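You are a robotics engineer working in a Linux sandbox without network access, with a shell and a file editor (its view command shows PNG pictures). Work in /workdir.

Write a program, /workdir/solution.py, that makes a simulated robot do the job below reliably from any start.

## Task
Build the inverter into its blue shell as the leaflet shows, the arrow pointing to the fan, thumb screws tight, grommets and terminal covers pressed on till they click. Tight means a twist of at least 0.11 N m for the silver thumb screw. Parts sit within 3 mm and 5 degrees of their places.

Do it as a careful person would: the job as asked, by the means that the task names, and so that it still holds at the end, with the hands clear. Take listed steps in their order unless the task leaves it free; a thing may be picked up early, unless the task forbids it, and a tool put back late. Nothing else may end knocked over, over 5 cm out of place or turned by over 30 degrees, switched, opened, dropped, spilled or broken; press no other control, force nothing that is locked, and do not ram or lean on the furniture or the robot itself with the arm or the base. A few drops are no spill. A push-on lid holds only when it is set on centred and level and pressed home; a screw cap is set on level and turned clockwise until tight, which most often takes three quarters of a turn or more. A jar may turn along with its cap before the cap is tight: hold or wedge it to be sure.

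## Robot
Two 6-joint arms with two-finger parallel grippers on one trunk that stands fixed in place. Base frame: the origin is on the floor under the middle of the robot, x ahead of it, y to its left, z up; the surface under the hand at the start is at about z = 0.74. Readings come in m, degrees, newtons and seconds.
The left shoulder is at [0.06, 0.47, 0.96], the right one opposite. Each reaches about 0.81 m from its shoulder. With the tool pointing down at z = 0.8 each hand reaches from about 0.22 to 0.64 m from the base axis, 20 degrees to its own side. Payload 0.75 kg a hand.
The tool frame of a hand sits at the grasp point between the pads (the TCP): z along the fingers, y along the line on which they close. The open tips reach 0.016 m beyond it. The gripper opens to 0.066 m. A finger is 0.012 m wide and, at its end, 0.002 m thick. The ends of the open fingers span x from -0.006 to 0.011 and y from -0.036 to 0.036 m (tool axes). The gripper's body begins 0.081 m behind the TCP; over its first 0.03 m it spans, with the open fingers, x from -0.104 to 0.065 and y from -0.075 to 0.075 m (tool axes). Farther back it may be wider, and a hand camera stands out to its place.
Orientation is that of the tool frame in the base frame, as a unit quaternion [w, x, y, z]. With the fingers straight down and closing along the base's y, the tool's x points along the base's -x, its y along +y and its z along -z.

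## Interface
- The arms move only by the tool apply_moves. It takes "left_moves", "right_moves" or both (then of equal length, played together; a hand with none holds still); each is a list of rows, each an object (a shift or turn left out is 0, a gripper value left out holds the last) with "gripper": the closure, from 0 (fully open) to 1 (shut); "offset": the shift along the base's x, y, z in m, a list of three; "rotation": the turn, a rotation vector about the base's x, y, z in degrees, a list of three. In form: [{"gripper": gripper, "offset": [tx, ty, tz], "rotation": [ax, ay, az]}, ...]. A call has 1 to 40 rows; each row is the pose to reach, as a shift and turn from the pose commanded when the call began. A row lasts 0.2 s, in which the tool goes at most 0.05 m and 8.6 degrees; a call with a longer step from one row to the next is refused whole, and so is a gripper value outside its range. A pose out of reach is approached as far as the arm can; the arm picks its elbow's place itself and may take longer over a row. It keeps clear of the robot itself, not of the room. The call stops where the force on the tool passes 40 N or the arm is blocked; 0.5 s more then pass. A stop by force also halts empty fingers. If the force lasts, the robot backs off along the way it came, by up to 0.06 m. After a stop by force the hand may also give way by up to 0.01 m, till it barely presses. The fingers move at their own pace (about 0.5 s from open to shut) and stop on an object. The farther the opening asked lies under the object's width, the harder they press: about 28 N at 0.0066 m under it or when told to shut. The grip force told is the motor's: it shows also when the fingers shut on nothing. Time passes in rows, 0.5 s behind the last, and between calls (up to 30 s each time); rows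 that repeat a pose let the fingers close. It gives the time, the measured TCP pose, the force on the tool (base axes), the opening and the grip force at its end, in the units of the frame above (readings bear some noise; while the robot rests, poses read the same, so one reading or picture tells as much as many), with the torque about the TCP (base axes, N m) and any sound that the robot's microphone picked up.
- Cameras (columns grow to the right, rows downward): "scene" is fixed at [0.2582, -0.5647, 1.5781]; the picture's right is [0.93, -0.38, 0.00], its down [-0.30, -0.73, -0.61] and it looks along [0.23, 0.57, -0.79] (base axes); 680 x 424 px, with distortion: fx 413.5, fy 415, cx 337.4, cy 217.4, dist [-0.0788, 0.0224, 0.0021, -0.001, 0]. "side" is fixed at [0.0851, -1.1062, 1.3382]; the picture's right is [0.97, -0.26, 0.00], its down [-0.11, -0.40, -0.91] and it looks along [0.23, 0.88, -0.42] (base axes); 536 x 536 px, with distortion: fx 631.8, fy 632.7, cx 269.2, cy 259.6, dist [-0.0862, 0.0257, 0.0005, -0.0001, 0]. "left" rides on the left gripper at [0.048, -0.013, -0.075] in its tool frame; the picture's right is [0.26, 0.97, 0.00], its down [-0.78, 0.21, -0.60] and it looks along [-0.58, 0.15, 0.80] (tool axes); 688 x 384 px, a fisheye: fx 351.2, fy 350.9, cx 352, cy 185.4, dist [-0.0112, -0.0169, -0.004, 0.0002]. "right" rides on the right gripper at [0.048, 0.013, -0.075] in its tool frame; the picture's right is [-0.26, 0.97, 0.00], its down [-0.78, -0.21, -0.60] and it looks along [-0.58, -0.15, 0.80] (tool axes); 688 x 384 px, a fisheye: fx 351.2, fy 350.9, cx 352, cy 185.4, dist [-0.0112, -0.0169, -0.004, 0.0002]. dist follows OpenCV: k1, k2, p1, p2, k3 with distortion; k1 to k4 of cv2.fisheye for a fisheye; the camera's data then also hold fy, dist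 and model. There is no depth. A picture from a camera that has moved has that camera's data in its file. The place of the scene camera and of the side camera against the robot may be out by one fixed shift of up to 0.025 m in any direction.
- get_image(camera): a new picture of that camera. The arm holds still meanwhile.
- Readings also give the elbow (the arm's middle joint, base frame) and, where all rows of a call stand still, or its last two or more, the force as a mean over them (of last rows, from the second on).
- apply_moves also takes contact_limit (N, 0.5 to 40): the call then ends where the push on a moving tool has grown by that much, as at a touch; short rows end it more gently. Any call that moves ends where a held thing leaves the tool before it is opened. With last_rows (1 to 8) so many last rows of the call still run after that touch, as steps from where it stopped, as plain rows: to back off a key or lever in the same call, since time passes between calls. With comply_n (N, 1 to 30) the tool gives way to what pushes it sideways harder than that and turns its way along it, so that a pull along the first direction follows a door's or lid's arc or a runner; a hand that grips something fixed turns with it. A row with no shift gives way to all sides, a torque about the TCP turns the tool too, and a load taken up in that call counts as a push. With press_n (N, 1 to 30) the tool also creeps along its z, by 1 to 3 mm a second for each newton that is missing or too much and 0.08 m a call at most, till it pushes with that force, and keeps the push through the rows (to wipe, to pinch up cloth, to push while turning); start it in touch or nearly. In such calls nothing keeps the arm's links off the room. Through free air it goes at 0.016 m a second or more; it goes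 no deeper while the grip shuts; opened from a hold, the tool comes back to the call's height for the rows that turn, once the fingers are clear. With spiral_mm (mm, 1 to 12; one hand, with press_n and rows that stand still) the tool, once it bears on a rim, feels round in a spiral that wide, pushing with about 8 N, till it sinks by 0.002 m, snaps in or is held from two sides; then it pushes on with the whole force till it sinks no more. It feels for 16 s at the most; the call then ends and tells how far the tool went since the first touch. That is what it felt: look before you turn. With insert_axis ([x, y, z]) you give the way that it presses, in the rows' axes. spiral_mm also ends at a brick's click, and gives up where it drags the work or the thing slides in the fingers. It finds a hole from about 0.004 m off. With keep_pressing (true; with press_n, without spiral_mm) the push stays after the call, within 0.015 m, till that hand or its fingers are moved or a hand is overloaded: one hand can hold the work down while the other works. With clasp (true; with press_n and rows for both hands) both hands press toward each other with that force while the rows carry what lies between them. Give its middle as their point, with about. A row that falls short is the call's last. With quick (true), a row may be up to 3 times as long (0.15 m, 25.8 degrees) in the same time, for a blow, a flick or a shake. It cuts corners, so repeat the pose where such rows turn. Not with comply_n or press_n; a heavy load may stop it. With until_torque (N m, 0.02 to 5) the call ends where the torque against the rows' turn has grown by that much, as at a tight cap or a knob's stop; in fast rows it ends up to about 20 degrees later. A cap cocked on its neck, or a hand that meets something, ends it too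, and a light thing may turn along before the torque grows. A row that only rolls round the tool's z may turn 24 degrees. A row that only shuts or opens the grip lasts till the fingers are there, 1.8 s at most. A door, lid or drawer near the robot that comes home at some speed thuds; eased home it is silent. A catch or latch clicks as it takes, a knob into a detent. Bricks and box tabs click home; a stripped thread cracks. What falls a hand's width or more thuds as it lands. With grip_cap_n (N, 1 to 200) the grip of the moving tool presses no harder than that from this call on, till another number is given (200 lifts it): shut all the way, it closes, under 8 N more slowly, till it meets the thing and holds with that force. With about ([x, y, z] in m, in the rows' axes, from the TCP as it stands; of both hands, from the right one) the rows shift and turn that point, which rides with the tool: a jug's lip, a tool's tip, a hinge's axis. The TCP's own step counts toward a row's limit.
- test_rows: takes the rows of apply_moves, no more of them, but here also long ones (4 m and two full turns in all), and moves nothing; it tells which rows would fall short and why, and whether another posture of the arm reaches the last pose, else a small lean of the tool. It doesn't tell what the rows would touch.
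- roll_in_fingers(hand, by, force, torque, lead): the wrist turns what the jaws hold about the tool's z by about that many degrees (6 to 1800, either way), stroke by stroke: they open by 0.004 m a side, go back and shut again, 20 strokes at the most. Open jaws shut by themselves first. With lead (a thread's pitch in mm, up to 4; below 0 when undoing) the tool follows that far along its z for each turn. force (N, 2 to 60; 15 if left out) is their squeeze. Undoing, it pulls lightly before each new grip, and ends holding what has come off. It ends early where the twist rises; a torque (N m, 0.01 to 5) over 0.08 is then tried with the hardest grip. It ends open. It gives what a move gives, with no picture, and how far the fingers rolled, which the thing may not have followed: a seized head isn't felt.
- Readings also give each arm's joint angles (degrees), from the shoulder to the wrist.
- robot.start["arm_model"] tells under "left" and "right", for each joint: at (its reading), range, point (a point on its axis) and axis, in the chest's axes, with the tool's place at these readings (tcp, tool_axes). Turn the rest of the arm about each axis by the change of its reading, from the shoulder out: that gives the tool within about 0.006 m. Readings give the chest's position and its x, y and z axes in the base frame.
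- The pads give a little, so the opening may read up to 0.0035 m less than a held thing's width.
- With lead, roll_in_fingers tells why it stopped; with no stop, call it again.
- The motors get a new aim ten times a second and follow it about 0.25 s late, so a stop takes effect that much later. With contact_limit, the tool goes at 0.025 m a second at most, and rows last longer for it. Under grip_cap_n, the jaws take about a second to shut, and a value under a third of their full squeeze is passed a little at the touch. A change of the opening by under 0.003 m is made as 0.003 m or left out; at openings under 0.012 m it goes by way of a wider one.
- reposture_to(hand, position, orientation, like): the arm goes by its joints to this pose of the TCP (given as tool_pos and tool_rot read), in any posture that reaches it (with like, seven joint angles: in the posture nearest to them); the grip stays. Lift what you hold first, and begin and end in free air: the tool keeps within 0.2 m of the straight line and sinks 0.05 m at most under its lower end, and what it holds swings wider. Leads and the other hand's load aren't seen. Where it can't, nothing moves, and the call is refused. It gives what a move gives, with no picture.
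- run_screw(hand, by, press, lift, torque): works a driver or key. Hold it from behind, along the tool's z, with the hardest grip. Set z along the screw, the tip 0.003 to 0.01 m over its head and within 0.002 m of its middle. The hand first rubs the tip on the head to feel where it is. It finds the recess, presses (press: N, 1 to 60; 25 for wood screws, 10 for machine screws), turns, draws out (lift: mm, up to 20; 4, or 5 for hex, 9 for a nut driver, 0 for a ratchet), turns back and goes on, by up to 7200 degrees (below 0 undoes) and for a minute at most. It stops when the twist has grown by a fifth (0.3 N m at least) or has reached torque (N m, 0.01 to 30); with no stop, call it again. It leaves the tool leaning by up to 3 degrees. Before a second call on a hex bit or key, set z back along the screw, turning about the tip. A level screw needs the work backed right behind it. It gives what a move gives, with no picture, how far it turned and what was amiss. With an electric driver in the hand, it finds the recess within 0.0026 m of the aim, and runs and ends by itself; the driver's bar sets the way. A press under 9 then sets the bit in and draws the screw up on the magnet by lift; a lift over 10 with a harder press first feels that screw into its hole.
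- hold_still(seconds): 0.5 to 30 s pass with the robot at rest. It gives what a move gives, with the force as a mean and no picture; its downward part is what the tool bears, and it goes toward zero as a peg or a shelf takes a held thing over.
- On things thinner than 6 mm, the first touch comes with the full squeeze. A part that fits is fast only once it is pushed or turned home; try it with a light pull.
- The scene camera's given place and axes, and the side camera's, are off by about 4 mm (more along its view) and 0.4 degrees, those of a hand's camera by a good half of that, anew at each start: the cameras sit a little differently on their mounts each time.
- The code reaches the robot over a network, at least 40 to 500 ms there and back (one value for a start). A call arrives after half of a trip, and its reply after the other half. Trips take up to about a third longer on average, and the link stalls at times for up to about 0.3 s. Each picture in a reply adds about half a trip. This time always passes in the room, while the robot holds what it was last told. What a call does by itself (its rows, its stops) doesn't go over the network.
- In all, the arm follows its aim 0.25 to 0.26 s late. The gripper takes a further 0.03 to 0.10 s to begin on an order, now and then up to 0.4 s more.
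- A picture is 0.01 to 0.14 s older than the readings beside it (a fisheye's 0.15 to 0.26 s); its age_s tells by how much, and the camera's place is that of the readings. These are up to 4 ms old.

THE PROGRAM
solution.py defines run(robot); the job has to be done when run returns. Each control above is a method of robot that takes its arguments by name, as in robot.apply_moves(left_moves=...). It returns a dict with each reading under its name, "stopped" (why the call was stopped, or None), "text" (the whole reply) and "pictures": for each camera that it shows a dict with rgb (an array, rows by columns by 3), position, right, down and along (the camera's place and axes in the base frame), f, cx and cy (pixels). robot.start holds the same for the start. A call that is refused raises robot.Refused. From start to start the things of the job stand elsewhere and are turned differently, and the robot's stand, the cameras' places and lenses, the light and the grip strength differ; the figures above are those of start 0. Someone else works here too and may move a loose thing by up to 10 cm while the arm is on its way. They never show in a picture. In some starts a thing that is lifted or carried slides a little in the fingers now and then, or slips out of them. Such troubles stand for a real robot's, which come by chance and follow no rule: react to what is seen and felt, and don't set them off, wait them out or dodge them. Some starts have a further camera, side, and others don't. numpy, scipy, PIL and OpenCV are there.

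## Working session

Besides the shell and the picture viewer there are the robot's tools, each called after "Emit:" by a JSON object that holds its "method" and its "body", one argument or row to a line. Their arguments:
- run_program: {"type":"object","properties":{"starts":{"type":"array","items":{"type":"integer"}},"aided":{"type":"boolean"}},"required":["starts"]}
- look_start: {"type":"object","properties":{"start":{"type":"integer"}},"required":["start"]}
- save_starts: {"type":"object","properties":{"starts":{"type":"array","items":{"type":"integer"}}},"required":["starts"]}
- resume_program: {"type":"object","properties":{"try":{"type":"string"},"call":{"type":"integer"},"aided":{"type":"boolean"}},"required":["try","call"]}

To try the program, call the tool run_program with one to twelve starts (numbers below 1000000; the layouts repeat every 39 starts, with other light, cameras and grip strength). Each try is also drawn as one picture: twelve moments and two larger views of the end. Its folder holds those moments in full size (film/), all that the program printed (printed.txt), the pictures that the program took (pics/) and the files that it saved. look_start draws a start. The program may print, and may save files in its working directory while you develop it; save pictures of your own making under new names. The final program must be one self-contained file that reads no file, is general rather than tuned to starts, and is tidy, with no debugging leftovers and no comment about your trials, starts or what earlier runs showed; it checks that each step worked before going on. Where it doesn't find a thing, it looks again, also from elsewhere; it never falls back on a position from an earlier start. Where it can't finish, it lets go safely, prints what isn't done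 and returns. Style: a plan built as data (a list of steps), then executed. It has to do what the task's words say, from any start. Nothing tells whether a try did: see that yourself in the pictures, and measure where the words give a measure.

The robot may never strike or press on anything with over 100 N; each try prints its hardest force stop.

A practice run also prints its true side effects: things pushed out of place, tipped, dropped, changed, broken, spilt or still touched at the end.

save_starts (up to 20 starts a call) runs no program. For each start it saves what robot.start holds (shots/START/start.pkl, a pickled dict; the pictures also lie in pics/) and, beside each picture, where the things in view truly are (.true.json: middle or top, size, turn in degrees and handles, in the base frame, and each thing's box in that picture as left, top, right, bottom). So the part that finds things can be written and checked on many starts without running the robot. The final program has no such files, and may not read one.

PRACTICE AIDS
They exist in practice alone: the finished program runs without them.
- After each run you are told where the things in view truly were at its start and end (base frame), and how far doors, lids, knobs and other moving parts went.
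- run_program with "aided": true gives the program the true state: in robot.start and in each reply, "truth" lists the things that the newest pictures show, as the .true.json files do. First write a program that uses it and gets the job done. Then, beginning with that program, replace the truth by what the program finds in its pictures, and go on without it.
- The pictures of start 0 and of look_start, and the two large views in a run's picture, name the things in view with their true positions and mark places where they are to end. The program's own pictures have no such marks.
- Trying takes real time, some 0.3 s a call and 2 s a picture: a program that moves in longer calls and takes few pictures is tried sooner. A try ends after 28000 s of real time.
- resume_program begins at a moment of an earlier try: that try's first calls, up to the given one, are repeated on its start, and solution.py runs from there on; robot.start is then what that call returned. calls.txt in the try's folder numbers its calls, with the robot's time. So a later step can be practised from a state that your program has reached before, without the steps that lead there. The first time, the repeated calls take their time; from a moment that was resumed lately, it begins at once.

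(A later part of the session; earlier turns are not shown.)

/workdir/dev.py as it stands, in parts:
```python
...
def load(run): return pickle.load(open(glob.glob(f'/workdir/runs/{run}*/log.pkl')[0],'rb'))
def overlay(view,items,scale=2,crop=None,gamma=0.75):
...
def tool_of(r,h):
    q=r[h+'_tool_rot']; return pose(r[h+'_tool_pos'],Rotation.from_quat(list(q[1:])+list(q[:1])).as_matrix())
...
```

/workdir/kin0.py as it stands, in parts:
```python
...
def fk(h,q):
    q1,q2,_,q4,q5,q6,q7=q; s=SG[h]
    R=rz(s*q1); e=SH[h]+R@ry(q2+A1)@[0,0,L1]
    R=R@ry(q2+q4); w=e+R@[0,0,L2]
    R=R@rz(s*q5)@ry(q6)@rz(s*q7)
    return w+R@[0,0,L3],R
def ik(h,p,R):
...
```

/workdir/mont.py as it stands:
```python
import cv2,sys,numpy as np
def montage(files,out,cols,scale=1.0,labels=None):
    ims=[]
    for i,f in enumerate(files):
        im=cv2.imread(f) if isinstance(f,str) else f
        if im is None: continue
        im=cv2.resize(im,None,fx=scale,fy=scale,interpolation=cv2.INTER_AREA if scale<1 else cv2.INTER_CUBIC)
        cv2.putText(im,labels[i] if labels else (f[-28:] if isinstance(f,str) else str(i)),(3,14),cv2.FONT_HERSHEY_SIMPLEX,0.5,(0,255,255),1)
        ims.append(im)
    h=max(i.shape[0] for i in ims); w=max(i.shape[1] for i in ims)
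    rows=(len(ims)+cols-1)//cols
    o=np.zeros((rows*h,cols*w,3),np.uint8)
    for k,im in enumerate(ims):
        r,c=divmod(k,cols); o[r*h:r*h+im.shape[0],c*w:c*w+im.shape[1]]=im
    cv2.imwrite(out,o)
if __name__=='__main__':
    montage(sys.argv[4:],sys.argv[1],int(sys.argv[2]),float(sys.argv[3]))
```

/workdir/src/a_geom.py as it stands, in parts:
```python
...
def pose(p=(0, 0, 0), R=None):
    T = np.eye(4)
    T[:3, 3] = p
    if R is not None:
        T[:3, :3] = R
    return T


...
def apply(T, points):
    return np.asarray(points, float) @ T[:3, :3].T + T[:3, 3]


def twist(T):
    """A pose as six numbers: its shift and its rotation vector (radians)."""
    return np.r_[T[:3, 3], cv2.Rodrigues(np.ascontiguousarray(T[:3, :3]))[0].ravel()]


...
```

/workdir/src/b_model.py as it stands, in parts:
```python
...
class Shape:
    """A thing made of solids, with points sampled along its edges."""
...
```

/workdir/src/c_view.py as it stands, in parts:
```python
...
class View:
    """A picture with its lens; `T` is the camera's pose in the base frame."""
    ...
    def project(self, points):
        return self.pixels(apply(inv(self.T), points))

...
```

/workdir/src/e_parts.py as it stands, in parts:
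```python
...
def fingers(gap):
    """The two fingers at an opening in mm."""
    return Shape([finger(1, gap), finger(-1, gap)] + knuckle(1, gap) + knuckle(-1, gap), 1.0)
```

View /workdir/v/a.png

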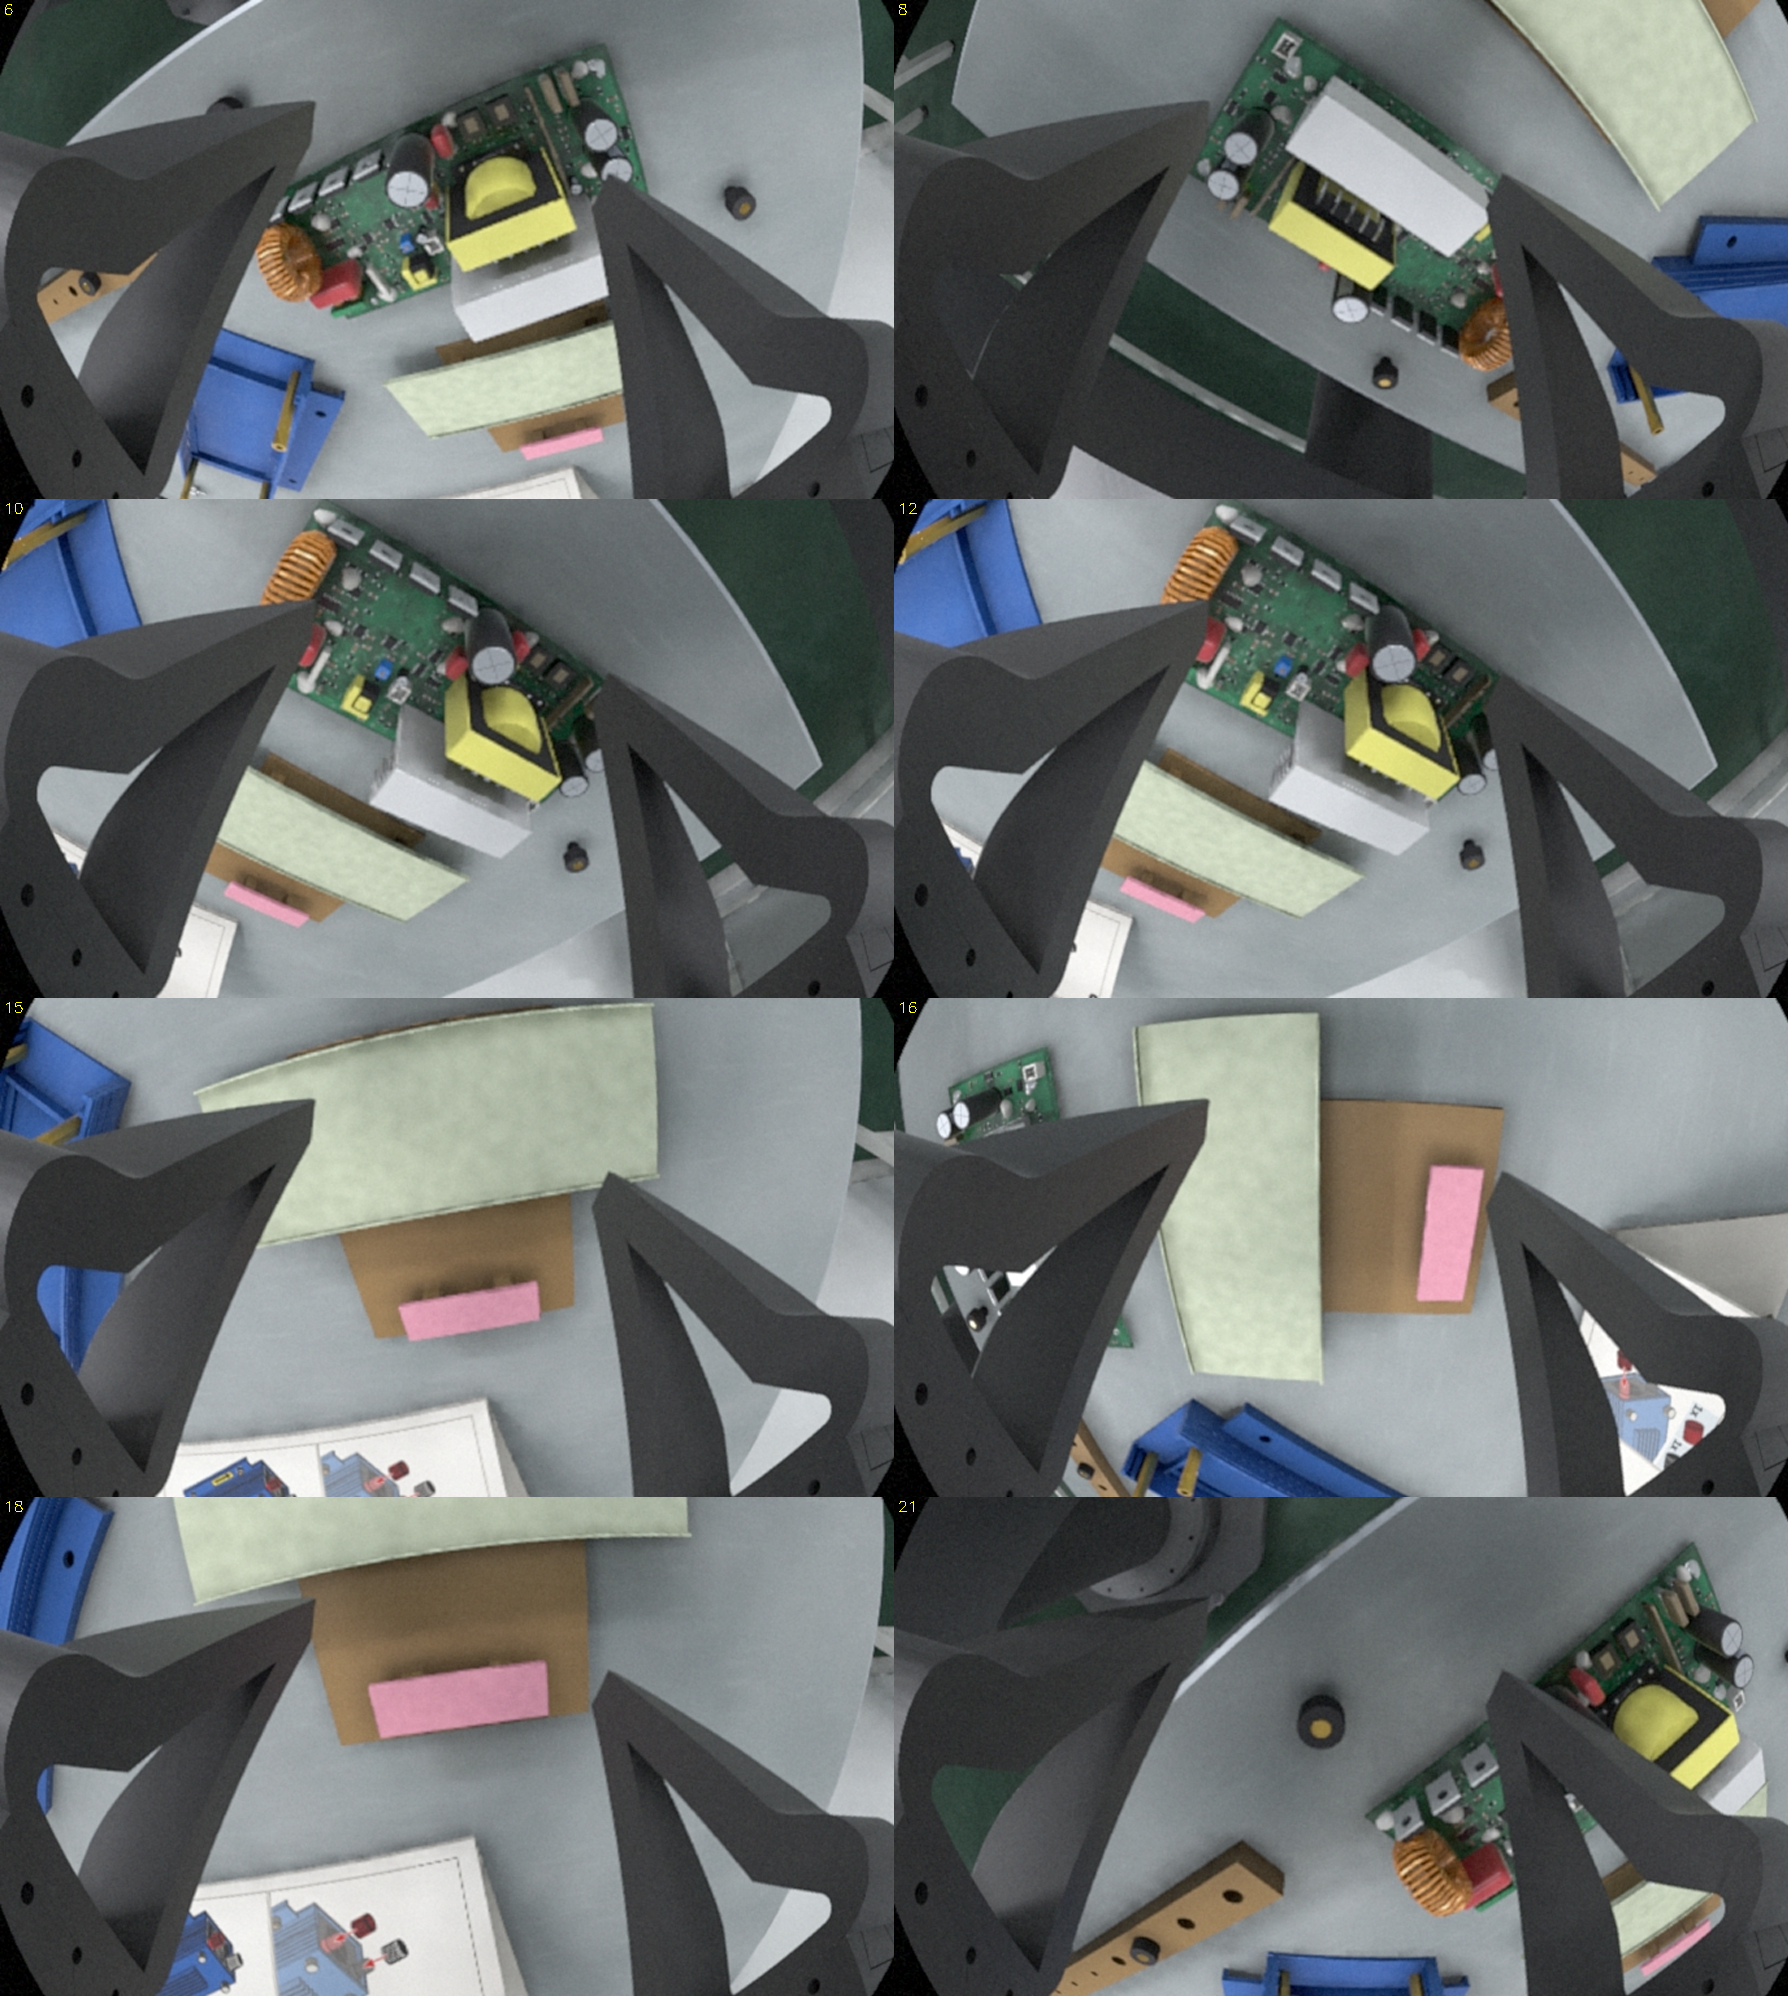

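View /workdir/v/b.png

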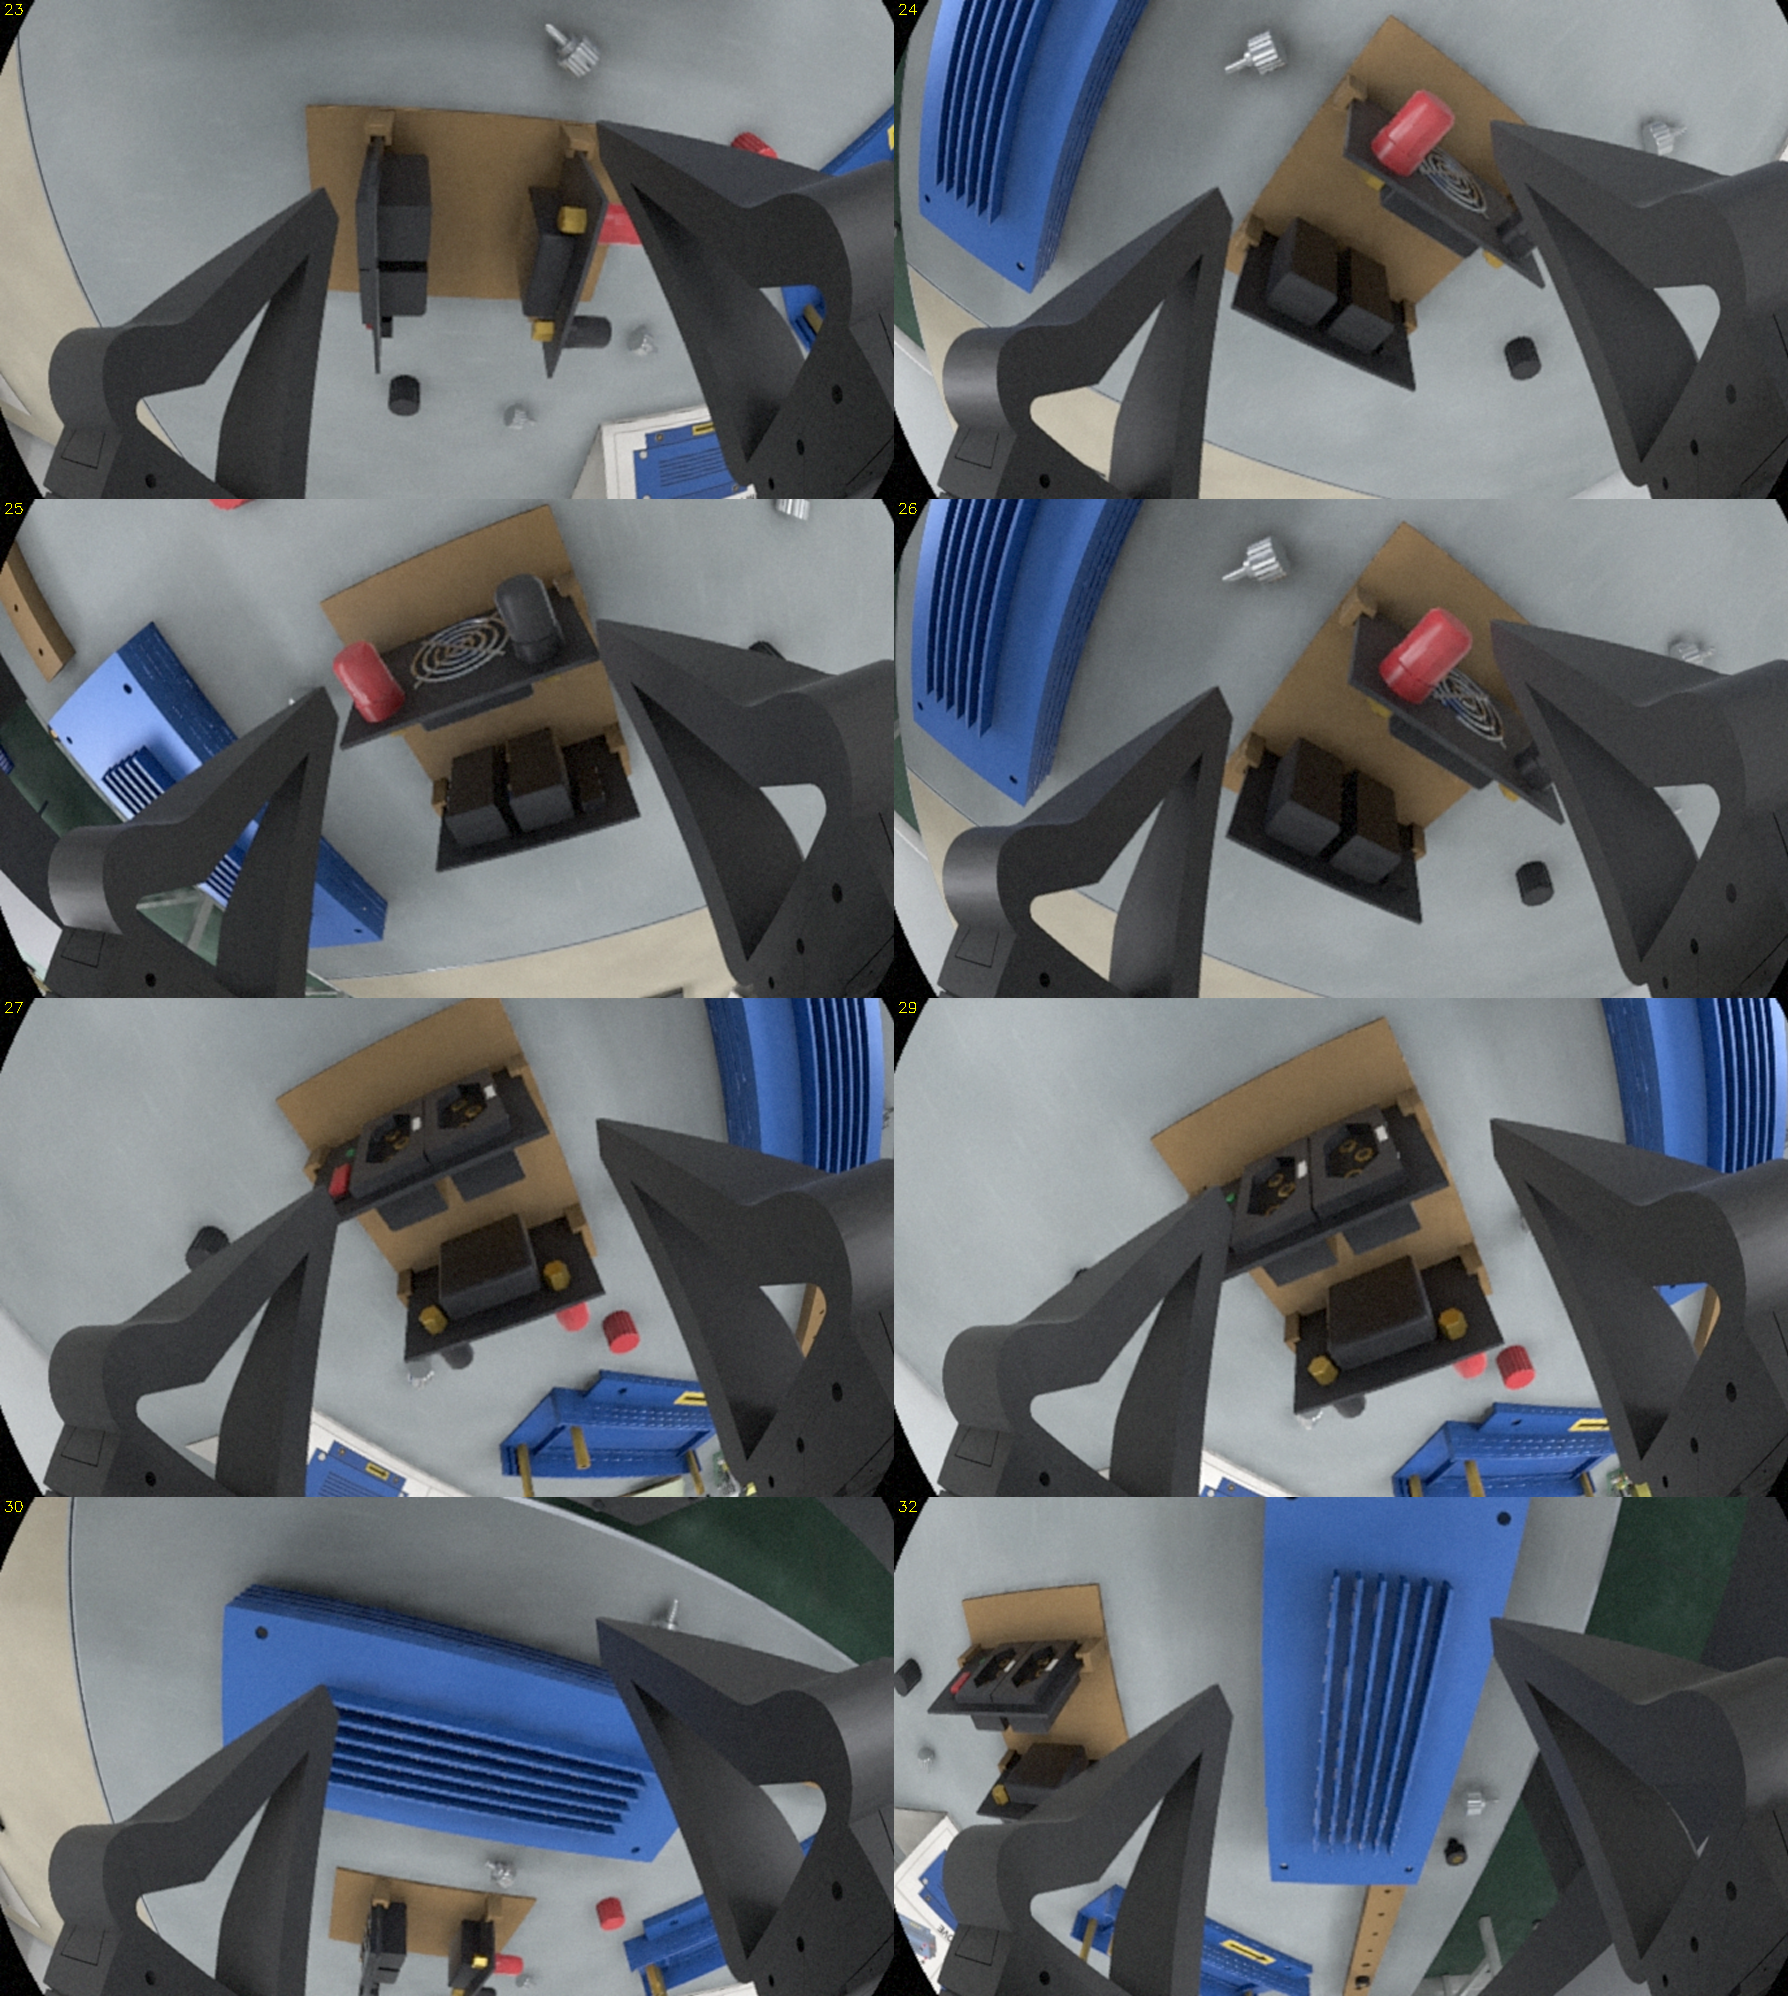

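```bash
cd /workdir; cat > t4.py <<'E'
from dev import *
import kin0
E=pickle.load(open('err.pkl','rb'))
U=np.r_[[1000]*3,[57.3]*3]
def Tq(h,q): p,R=kin0.fk(h,q); return pose(p,R)
def jac(h,q):
    T=Tq(h,q); J=[]
    for i in (0,1,3,4,5,6):
        d=np.array(q,float); d[i]+=.01; J.append(twist(inv(T)@Tq(h,d))/.01)
    return np.array(J).T
def feats(name,h,r):
    q=r['q']; T=r['tool']; R=T[:3,:3]; J=jac(h,q); p=T[:3,3]-[.45,0,.88]
    B=np.block([[R.T,np.zeros((3,3))],[np.zeros((3,3)),R.T]])
    F={'joint':J,'base':B*np.r_[[.001]*3,[.0175]*3],'tool':np.eye(6)*np.r_[[.001]*3,[.0175]*3]}
    F['jlin']=J*np.radians(q[[0,1,3,4,5,6]]-[40,10,80,0,60,0])
    F['plin']=np.hstack([F['base']*x/.1 for x in p])
    F['jsin']=np.hstack([J*np.sin(np.radians(q[[0,1,3,4,5,6]])),J*np.cos(np.radians(q[[0,1,3,4,5,6]]))])
    F['qlin']=np.hstack([F['base']*x for x in np.radians(q[[0,1,3,4,5,6]]-[40,10,80,0,60,0])])
    F['shell']=B@np.array([[1,0,0,0,0,0],[0,1,0,0,0,0],[-p[1],p[0],0,0,0,1]]).T*[.001,.001,.01]
    return np.hstack([F[n] for n in name.split('+')])
for name in ['base','joint','joint+shell','joint+base','joint+tool','base+tool','joint+base+tool','joint+jlin+shell','base+plin','base+plin+tool','joint+jsin+shell','base+qlin','base+qlin+tool']:
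    res=[]
    for (run,h),rows in E.items():
        rows=[r for r in rows if r['cover']>.5]
        A=[feats(name,h,r)*U[:,None] for r in rows]; y=[r['e']*U for r in rows]; w=np.r_[[1]*3,[3]*3]
        rr=[]
        for k in range(len(rows)):
            a=np.vstack([x*w[:,None] for i,x in enumerate(A) if i!=k]); b=np.hstack([x*w for i,x in enumerate(y) if i!=k])
            c=np.linalg.solve(a.T@a+.02*np.eye(a.shape[1]),a.T@b); rr.append(y[k]-A[k]@c)
        res.append(1.48*np.median(np.abs(rr),0))
        if name=='joint+shell': print('   ',run,h,c,res[-1])
    print(name,np.mean(res,0))
E
python t4.py; cat solution.py
```

```text
base [2.13 2.33 2.1  0.93 0.77 0.73]
joint [0.98 1.1  0.76 0.4  0.36 0.34]
    007_start8 left [-1.84  0.16 -0.59  4.27  1.66  0.03 -0.65 -0.46 -0.69] [0.55 0.56 0.6  0.29 0.29 0.12]
    007_start8 right [-0.55 -0.05 -0.09  1.84 -0.43 -2.66 -2.41 -2.07 -0.08] [0.83 0.54 0.3  0.18 0.14 0.18]
    007_start15 left [-0.19 -0.08 -0.25 -1.05  1.15 -1.08 -0.45 -4.95 -1.58] [1.92 1.22 1.57 0.45 0.5  0.49]
    007_start15 right [ 0.22  0.02  0.13 -0.67 -1.07  0.91 -2.36 -0.41 -0.65] [0.6  0.88 0.54 0.3  0.29 0.29]
    007_start22 left [ 1.29  0.41 -0.35 -3.04 -1.09  4.74 -0.85  1.14 -0.06] [0.83 1.13 0.67 0.49 0.29 0.38]
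    007_start22 right [-0.02  0.16  0.01 -0.8   0.8  -2.32  0.75  1.44 -0.46] [0.77 0.86 0.71 0.31 0.3  0.53]
joint+shell [0.92 0.86 0.73 0.34 0.3  0.33]
joint+base [0.76 0.74 0.62 0.31 0.29 0.32]
joint+tool [0.83 0.95 0.74 0.33 0.34 0.34]
base+tool [2.07 2.09 2.04 0.47 0.42 0.61]
joint+base+tool [0.71 0.69 0.57 0.24 0.26 0.34]
joint+jlin+shell [0.86 0.9  0.77 0.35 0.27 0.3 ]
base+plin [1.39 2.06 1.58 0.81 0.53 0.61]
base+plin+tool [1.13 1.28 1.7  0.39 0.37 0.54]
joint+jsin+shell [0.86 0.96 0.75 0.34 0.25 0.29]
base+qlin [0.94 0.97 0.99 0.35 0.34 0.34]
base+qlin+tool [1.   0.95 0.94 0.28 0.29 0.33]
import sys; sys.path.insert(0,'/workdir')
from kin0 import *
def run(robot):
    b=Bot(robot); rng=np.random.default_rng(int(robot.start['left_tool_pos'][0]*1e4))
    T=robot.start['truth']
    c0=np.array([t for t in T if 'lower' in t['name']][0]['centre'])
    def rep(h,p,R,q):
        qq=Rot.from_matrix(R).as_quat(); q0=np.array(b.r[h+'_joint angles'])
        try: r=b.r=robot.reposture_to(hand=h,position=list(p),orientation=[qq[3],*qq[:3]],like=list(q))
        except robot.Refused as e: print('refused',e); return False
        b.cmd[h]=(p,R); b.mv.append(dict(h=h,q0=q0,qc=q,q=np.array(r[h+'_joint angles']),f=r[h+'_contact_force'],t=r['time'])); return True
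    park={h:np.array([0.33,-SG[h]*0.42,1.03]) for h in SH}
    for h in SH: b.go(h,park[h],orient(h,park[h],0))
    for h in SH:
        p=np.array([0.62,-SG[h]*0.45,0.88]) if h=='left' else np.array([0.62,-0.42,0.88])
        b.go(h,p,orient(h,p,10,0))
        for g in (0,0.25,0.5,0.75,1):
            b.r=robot.apply_moves(**{h+'_moves':[dict(gripper=g)]*3}); b.pic(h,'finger')
        b.go(h,park[h],orient(h,park[h],0))
        n=0
        while n<36:
            cam=np.array([.048,-.013 if h=='left' else .013,-.075])
            c=c0+rng.uniform(-.03,.03,3)*[1,1,0]
            R=orient(h,c,rng.uniform(-10,45),0)@rx(rng.uniform(-25,25))@rz(rng.uniform(-150,150))
            al=R@np.array([-.4,.15 if h=='left' else -.15,.9])
            p=c-al*rng.uniform(0.17,0.33)-R@cam
            q=ik(h,p,R)
            if q is None or p[2]<0.87 or p[0]>0.6 or q[5]<15 or abs(q[4])>100: continue
            if rep(h,p,R,q): b.pic(h,'shell')
            n+=1
        rep(h,park[h],orient(h,park[h],0),ik(h,park[h],orient(h,park[h],0)))
    b.save()
```

```bash
cd /workdir; cat > t5.py <<'E'
from dev import *
import kin0
M=[]
for f in glob.glob('runs/007*/mv.pkl'):
    for m in pickle.load(open(f,'rb')):
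        if 't' in m: m['run']=f; M.append(m)
J=[0,1,3,4,5,6]
q=np.array([m['q'][J] for m in M]); qc=np.array([m['qc'][J] for m in M]); q0=np.array([m['q0'][J] for m in M]); e=q-qc; d=np.sign(qc-q0)
print(len(M), 'dt',np.percentile(np.diff([m['t'] for m in M[:30]]),[10,50,90]))
def grav(h,q):
    out=[]
    def pts(q):
        p,R=kin0.fk(h,q); w=p-R[:,2]*.2; el=kin0.L1*np.cos(np.radians(q[1]+kin0.A1))
        return np.array([el,w[2],p[2]-w[2],R[2,0]*.05])
    for i in J:
        a=q.copy(); a[i]+=.01; out.append((pts(a)-pts(q))/np.radians(.01))
    return np.array(out)
G=np.array([grav(m['h'],m['q']) for m in M])
for j in range(6):
    for s in (1,-1):
        k=(d[:,j]==s)&(np.abs(qc-q0)[:,j]>4)
        g=G[k,j]; A=np.c_[np.ones(k.sum()),g[:,0]+0*g[:,1],g[:,1]-g[:,0],g[:,2:]]
        c=np.linalg.lstsq(A.T@A+1e-5*np.eye(5),A.T@e[k,j],rcond=None)[0]; r=e[k,j]-A@c
        print(j,s,k.sum(),'mean %.2f sd %.2f'%(e[k,j].mean(),e[k,j].std()),c,'res %.2f'%r.std(), [round(r[np.array([ (m['run'],m['h'])==key for m in M])[k]].mean(),2) for key in sorted(set((m['run'],m['h']) for m in M))])
print(np.c_[qc[:24,1],(qc-q0)[:24,1],e[:24]])
E
python t5.py
```

```text
222 dt [1.38 2.1  3.22]
0 1 95 mean -0.18 sd 0.06 [-0.18  0.    0.   -0.    0.  ] res 0.06 [np.float64(-0.04), np.float64(-0.02), np.float64(0.02), np.float64(0.03), np.float64(-0.02), np.float64(0.04)]
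0 -1 88 mean 0.19 sd 0.08 [ 0.19 -0.    0.    0.   -0.  ] res 0.08 [np.float64(0.05), np.float64(-0.01), np.float64(-0.04), np.float64(-0.0), np.float64(0.04), np.float64(-0.04)]
1 1 88 mean 0.40 sd 0.18 [-0.33 -1.46 -1.31 -0.06 -0.71] res 0.16 [np.float64(0.03), np.float64(-0.06), np.float64(0.0), np.float64(0.03), np.float64(-0.07), np.float64(0.07)]
1 -1 101 mean 2.61 sd 0.33 [ 0.86 -4.84 -3.2  -1.2  -0.09] res 0.10 [np.float64(0.03), np.float64(0.05), np.float64(0.05), np.float64(-0.01), np.float64(0.02), np.float64(-0.13)]
2 1 100 mean -0.24 sd 0.17 [-0.48 -0.   -0.95  0.14 -0.6 ] res 0.16 [np.float64(-0.02), np.float64(-0.03), np.float64(-0.13), np.float64(0.06), np.float64(0.03), np.float64(0.09)]
2 -1 110 mean 0.76 sd 0.30 [ 0.27 -0.   -1.66 -0.27 -0.  ] res 0.29 [np.float64(-0.06), np.float64(0.11), np.float64(0.07), np.float64(-0.09), np.float64(0.05), np.float64(-0.07)]
3 1 104 mean -0.33 sd 0.22 [-0.25  0.    0.   -2.3   0.29] res 0.20 [np.float64(-0.07), np.float64(-0.0), np.float64(0.03), np.float64(0.02), np.float64(-0.03), np.float64(0.06)]
3 -1 106 mean 0.26 sd 0.24 [ 0.17  0.   -0.   -2.82  0.5 ] res 0.20 [np.float64(-0.01), np.float64(0.09), np.float64(0.04), np.float64(0.0), np.float64(-0.05), np.float64(-0.05)]
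4 1 103 mean -0.29 sd 0.24 [-0.31  0.    0.   -0.66  0.5 ] res 0.24 [np.float64(-0.01), np.float64(-0.0), np.float64(-0.01), np.float64(0.03), np.float64(-0.07), np.float64(0.05)]
4 -1 96 mean 0.34 sd 0.21 [ 0.32  0.    0.   -0.26  1.98] res 0.20 [np.float64(0.12), np.float64(-0.01), np.float64(0.07), np.float64(-0.02), np.float64(-0.01), np.float64(-0.14)]
5 1 108 mean -0.29 sd 0.25 [-0.29  0.   -0.    0.    0.05] res 0.25 [np.float64(0.05), np.float64(-0.05), np.float64(-0.03), np.float64(0.09), np.float64(-0.07), np.float64(0.04)]
5 -1 112 mean 0.25 sd 0.20 [ 0.25  0.   -0.   -0.    1.7 ] res 0.20 [np.float64(0.04), np.float64(-0.02), np.float64(-0.01), np.float64(-0.01), np.float64(0.03), np.float64(-0.03)]
[[ 29.55  44.55  -0.25   0.35   0.72   0.14   0.62  -0.38]
 [ 21.3   -8.6   -0.16   2.7   -0.45   0.45   0.43  -0.47]
 [ 46.61  22.61   0.04   0.49   0.82  -0.21  -0.26   0.11]
 [ 19.49 -27.61  -0.12   2.61  -0.11  -0.14   0.19  -0.82]
 [ 34.33  12.23   0.24   0.27   1.1   -0.08  -0.58  -0.2 ]
 [ 36.46   1.86   0.18   0.34   0.98  -0.2   -0.39   0.28]
 [  9.34 -27.46  -0.15   2.56  -0.42   0.24   0.56  -0.2 ]
 [ 28.66  16.76   0.24   0.24   0.78  -0.45  -0.33  -0.  ]
 [  3.91 -24.99  -0.24   2.19  -0.46  -0.13   0.53   0.1 ]
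 [ 12.88   6.78   0.11   0.42   0.57  -0.48  -0.02  -0.33]
 [ 45.15  31.85  -0.09   0.25   1.21  -0.08  -0.62   0.44]
 [ 59.43  14.03  -0.17   0.57   0.63   0.25   0.08  -0.5 ]
 [ 38.31 -21.69   0.18   3.09  -0.37  -0.26   0.4    0.55]
 [ 16.43 -24.97  -0.12   2.67  -0.61   0.56   0.67  -0.56]
 [ 13.2   -5.9    0.08   2.4   -0.26  -0.68   0.28  -0.12]
 [ 23.75   8.15  -0.28   0.35   0.48   0.69   0.05  -0.04]
 [ 40.93  16.83   0.2    0.37   1.04  -0.37  -0.32   0.38]
 [ 23.59 -17.71   0.19   2.71  -0.42  -0.46   0.41   0.24]
 [ 19.1   -7.2    0.1    2.5    0.81   0.08  -0.45   0.18]
 [ 28.6    7.    -0.19   0.3    0.9    0.48  -0.28  -0.52]
 [ 15.43 -13.47  -0.13   2.67  -0.26   0.21   0.43   0.24]
 [ 32.4   14.3   -0.18   0.5    0.49   0.12  -0.1   -0.46]
 [ 36.45   3.55   0.1    0.45  -0.31  -0.37   0.51  -0.24]
 [ 29.88  -7.02   0.14   2.82  -0.11  -0.24  -0.48   0.24]]
```

```bash
cd /workdir; head -c 5000 runs/006_start0/printed.txt; ls runs/006_start0; python - <<'E'
import pickle
s=pickle.load(open('/workdir/shots/0/start.pkl','rb'))
print(s.keys()); print(s['text'][:1500])
E
```

```text
calls.txt
film
film.png
hy.pkl
pics
printed.txt
solution.py
dict_keys(['stopped', 'text', 'time', 'left_tool_pos', 'left_tool_rot', 'left_contact_force', 'left_moment', 'left_finger_gap', 'left_grasp_force', 'left_joint angles', 'left_elbow', 'right_tool_pos', 'right_tool_rot', 'right_contact_force', 'right_moment', 'right_finger_gap', 'right_grasp_force', 'right_joint angles', 'right_elbow', 'chest position', 'chest axes', 'pictures', 'arm_model'])
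time: 0.0
left_tool_pos: [0.2818, 0.0699, 1.0743]
left_tool_rot: [-0.003, 0.001, 1.0, 0.006]
left_contact_force: [0.2, -0.7, -0.1]
left_moment: [0.05, 0.04, -0.01]
left_finger_gap: 0.066
left_grasp_force: 0.1
left_joint angles: [61.0, 21.6, 0.0, 57.4, 0.1, 101.8, 60.9]
left_elbow: [0.1399, 0.325, 1.217]
right_tool_pos: [0.3603, -0.2121, 1.0137]
right_tool_rot: [-0.004, 0.0, 1.0, -0.004]
right_contact_force: [1.2, -0.1, -0.1]
right_moment: [0.0, -0.01, -0.01]
right_finger_gap: 0.066
right_grasp_force: 0.1
right_joint angles: [40.7, 7.9, 0.0, 88.9, 0.0, 83.9, 40.6]
right_elbow: [0.1362, -0.405, 1.2489]
chest position: [-0.0, 0.0001, 0.9602]
chest axes: [[1.0, -0.0002, 0.0], [0.0002, 1.0, 0.0], [0.0, 0.0, 1.0]]
```

```bash
cd /workdir; cat runs/006_start0/solution.py; python - <<'E'
import pickle,numpy as np
np.set_printoptions(linewidth=200,precision=2,suppress=True)
h=pickle.load(open('/workdir/runs/006_start0/hy.pkl','rb'))
print(type(h),len(h)); print(h[0])
E
```

```text
import sys; sys.path.insert(0,'/workdir')
from kin0 import *
def run(robot):
    b=Bot(robot)
    h='left'
    p=np.array([0.40,0.12,0.88]); R=orient(h,p,0,10)
    b.go('right',[0.3,-0.45,1.05],DOWN)
    b.go(h,p,R); q0=ik(h,p,R)
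    out=[]
    for j in (0,1,3,4,5,6):
        for a in list(np.arange(0.4,2.1,0.4))+list(np.arange(1.6,-2.1,-0.4))+list(np.arange(-1.6,0.1,0.4)):
            q=q0.copy(); q[j]+=a
            r=b.go(h,*fk(h,q)); out.append((j,a,q,{k:v for k,v in r.items() if k.startswith(h)}))
    pickle.dump(out,open('hy.pkl','wb'))
<class 'list'> 120
(0, np.float64(0.4), array([ 46.23,  31.28,   0.  ,  79.26,  -0.  ,  69.46, -10.  ]), {'left_tool_pos': [0.3967, 0.1209, 0.8865], 'left_tool_rot': [-0.003, 0.469, 0.883, -0.01], 'left_contact_force': [0.7, 0.9, 3.0], 'left_moment': [0.08, 0.05, -0.05], 'left_finger_gap': 0.066, 'left_grasp_force': 0.0, 'left_joint angles': [45.5, 30.3, 0.0, 79.7, 1.2, 70.0, -10.9], 'left_elbow': [0.202, 0.3252, 1.1891], "left joints allow a turn about the tool's z of": [160.0, -180.0]})
```

```bash
cd /workdir; python - <<'E'
from dev import *
ims=[]
for s in range(39):
    st=pickle.load(open(f'shots/{s}/start.pkl','rb'))
    if 'side' in st['pictures'] and len(ims)<6:
        v=View(st['pictures']['side']); items=[]
        for h in ('left','right'):
            T=tool_of(st,h); items+= [(Shape([box((-104,65),(-75,75),(-111,-81),'black')],2),T),(fingers(66),T)]
        im=overlay(v,items,3,gamma=.5); c=v.project(apply(tool_of(st,'right'),[0,0,-.1]))*3; x,y=np.clip(c.astype(int),320,1608-320)
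        ims.append(im[y-320:y+320,x-320:x+320].copy())
montage(ims,'v/a.png',3)
E
```

```text
(no output)
```

View /workdir/v/a.png

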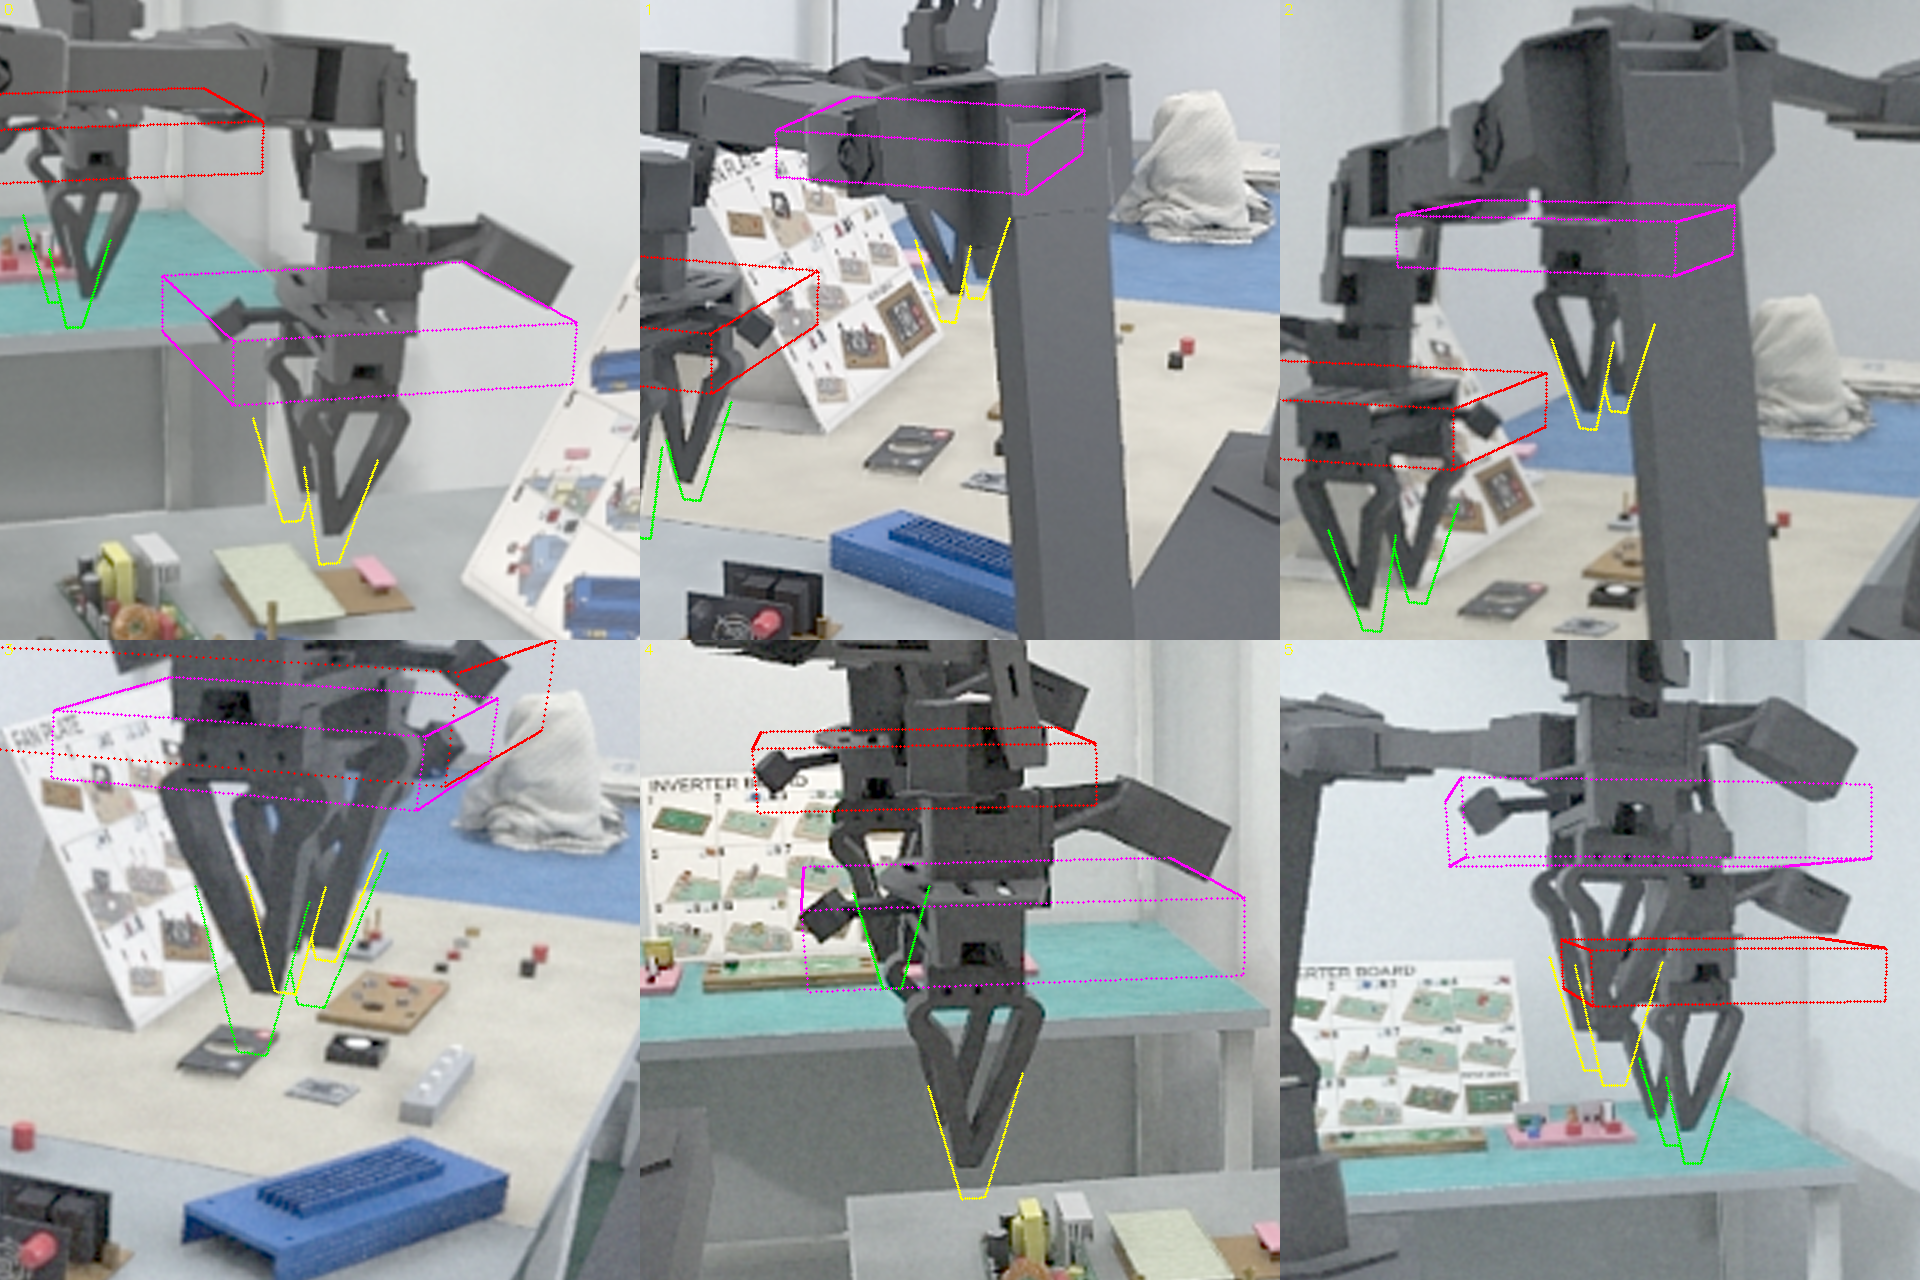

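```bash
cd /workdir; python - <<'E'
from dev import *
import kin0
for run in (0,1):
    H=pickle.load(open(f'runs/006_start{run}/hy.pkl','rb'))
    for j in (0,1,3,4,5,6):
        rows=[x for x in H if x[0]==j]
        qs=np.array([kin0.ik('left',tool_of(x[3],'left')[:3,3],tool_of(x[3],'left')[:3,:3])[j] for x in rows]); 
        if j==0: print('cmd',np.array([x[1] for x in rows]))
        print(j,'  ',qs-qs[0])
E
```

```text
cmd [ 0.4  0.8  1.2  1.6  2.   1.6  1.2  0.8  0.4  0.  -0.4 -0.8 -1.2 -1.6 -2.  -1.6 -1.2 -0.8 -0.4 -0. ]
0    [ 0.    0.4   0.65  1.27  1.54  1.54  1.1   0.89  0.38 -0.05 -0.55 -0.97 -1.38 -1.87 -1.96 -1.98 -1.58 -1.2  -0.85 -0.43]
1    [ 0.    0.19  0.74  1.23  1.23  1.26  1.39  1.29  1.28  1.31  1.3   0.82  0.26  0.25 -0.21 -0.3  -0.31 -0.26 -0.28 -0.32]
3    [ 0.    0.    0.74  1.14  1.5   1.51  1.23  0.58  0.62 -0.31 -0.31 -0.67 -1.13 -1.8  -2.11 -2.   -1.84 -1.21 -0.82 -0.3 ]
4    [ 0.    0.57  0.99  0.99  1.5   1.46  0.92  0.72  0.19 -0.31 -0.62 -0.89 -0.89 -1.63 -1.74 -1.74 -1.36 -1.36 -0.85 -0.32]
5    [ 0.    0.43  0.82  1.65  1.65  1.6   1.71  1.01  0.84  0.3   0.34 -0.58 -0.57 -1.2  -1.29 -1.47 -1.41 -1.06 -0.29 -0.3 ]
6    [ 0.    0.32  0.44  1.21  1.37  1.31  1.12  1.12  0.33  0.1  -0.15 -0.57 -1.36 -1.35 -1.87 -1.86 -1.56 -1.3  -1.06 -0.82]
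cmd [ 0.4  0.8  1.2  1.6  2.   1.6  1.2  0.8  0.4  0.  -0.4 -0.8 -1.2 -1.6 -2.  -1.6 -1.2 -0.8 -0.4 -0. ]
0    [ 0.    0.44  0.96  1.22  1.65  1.53  1.2   0.75  0.38  0.   -0.55 -0.9  -1.29 -1.55 -2.04 -2.04 -1.64 -0.98 -0.67 -0.32]
1    [ 0.    0.42  0.64  1.18  1.62  1.59  1.59  1.66  1.63  1.56  1.4   1.32  0.71  0.34  0.17  0.08  0.01 -0.01 -0.   -0.01]
3    [ 0.    0.45  1.02  1.26  1.67  1.62  1.17  0.6   0.49  0.12 -0.07 -0.74 -0.98 -1.4  -1.91 -1.91 -1.81 -1.08 -0.92 -0.28]
4    [ 0.    0.54  1.12  1.12  1.62  1.35  1.12  0.88  0.34  0.11 -0.4  -0.66 -1.05 -1.4  -1.94 -1.75 -1.83 -1.09 -0.43 -0.43]
5    [ 0.    0.84  1.    1.56  1.53  1.64  1.82  1.26  0.77  0.44 -0.28 -0.26 -0.86 -1.44 -2.07 -2.03 -1.13 -0.64 -0.62 -0.24]
6    [ 0.    0.42  0.7   1.3   1.75  1.84  1.4   0.91  0.74  0.18 -0.37 -0.84 -0.87 -1.43 -1.82 -1.98 -1.49 -1.17 -0.6  -0.35]
```

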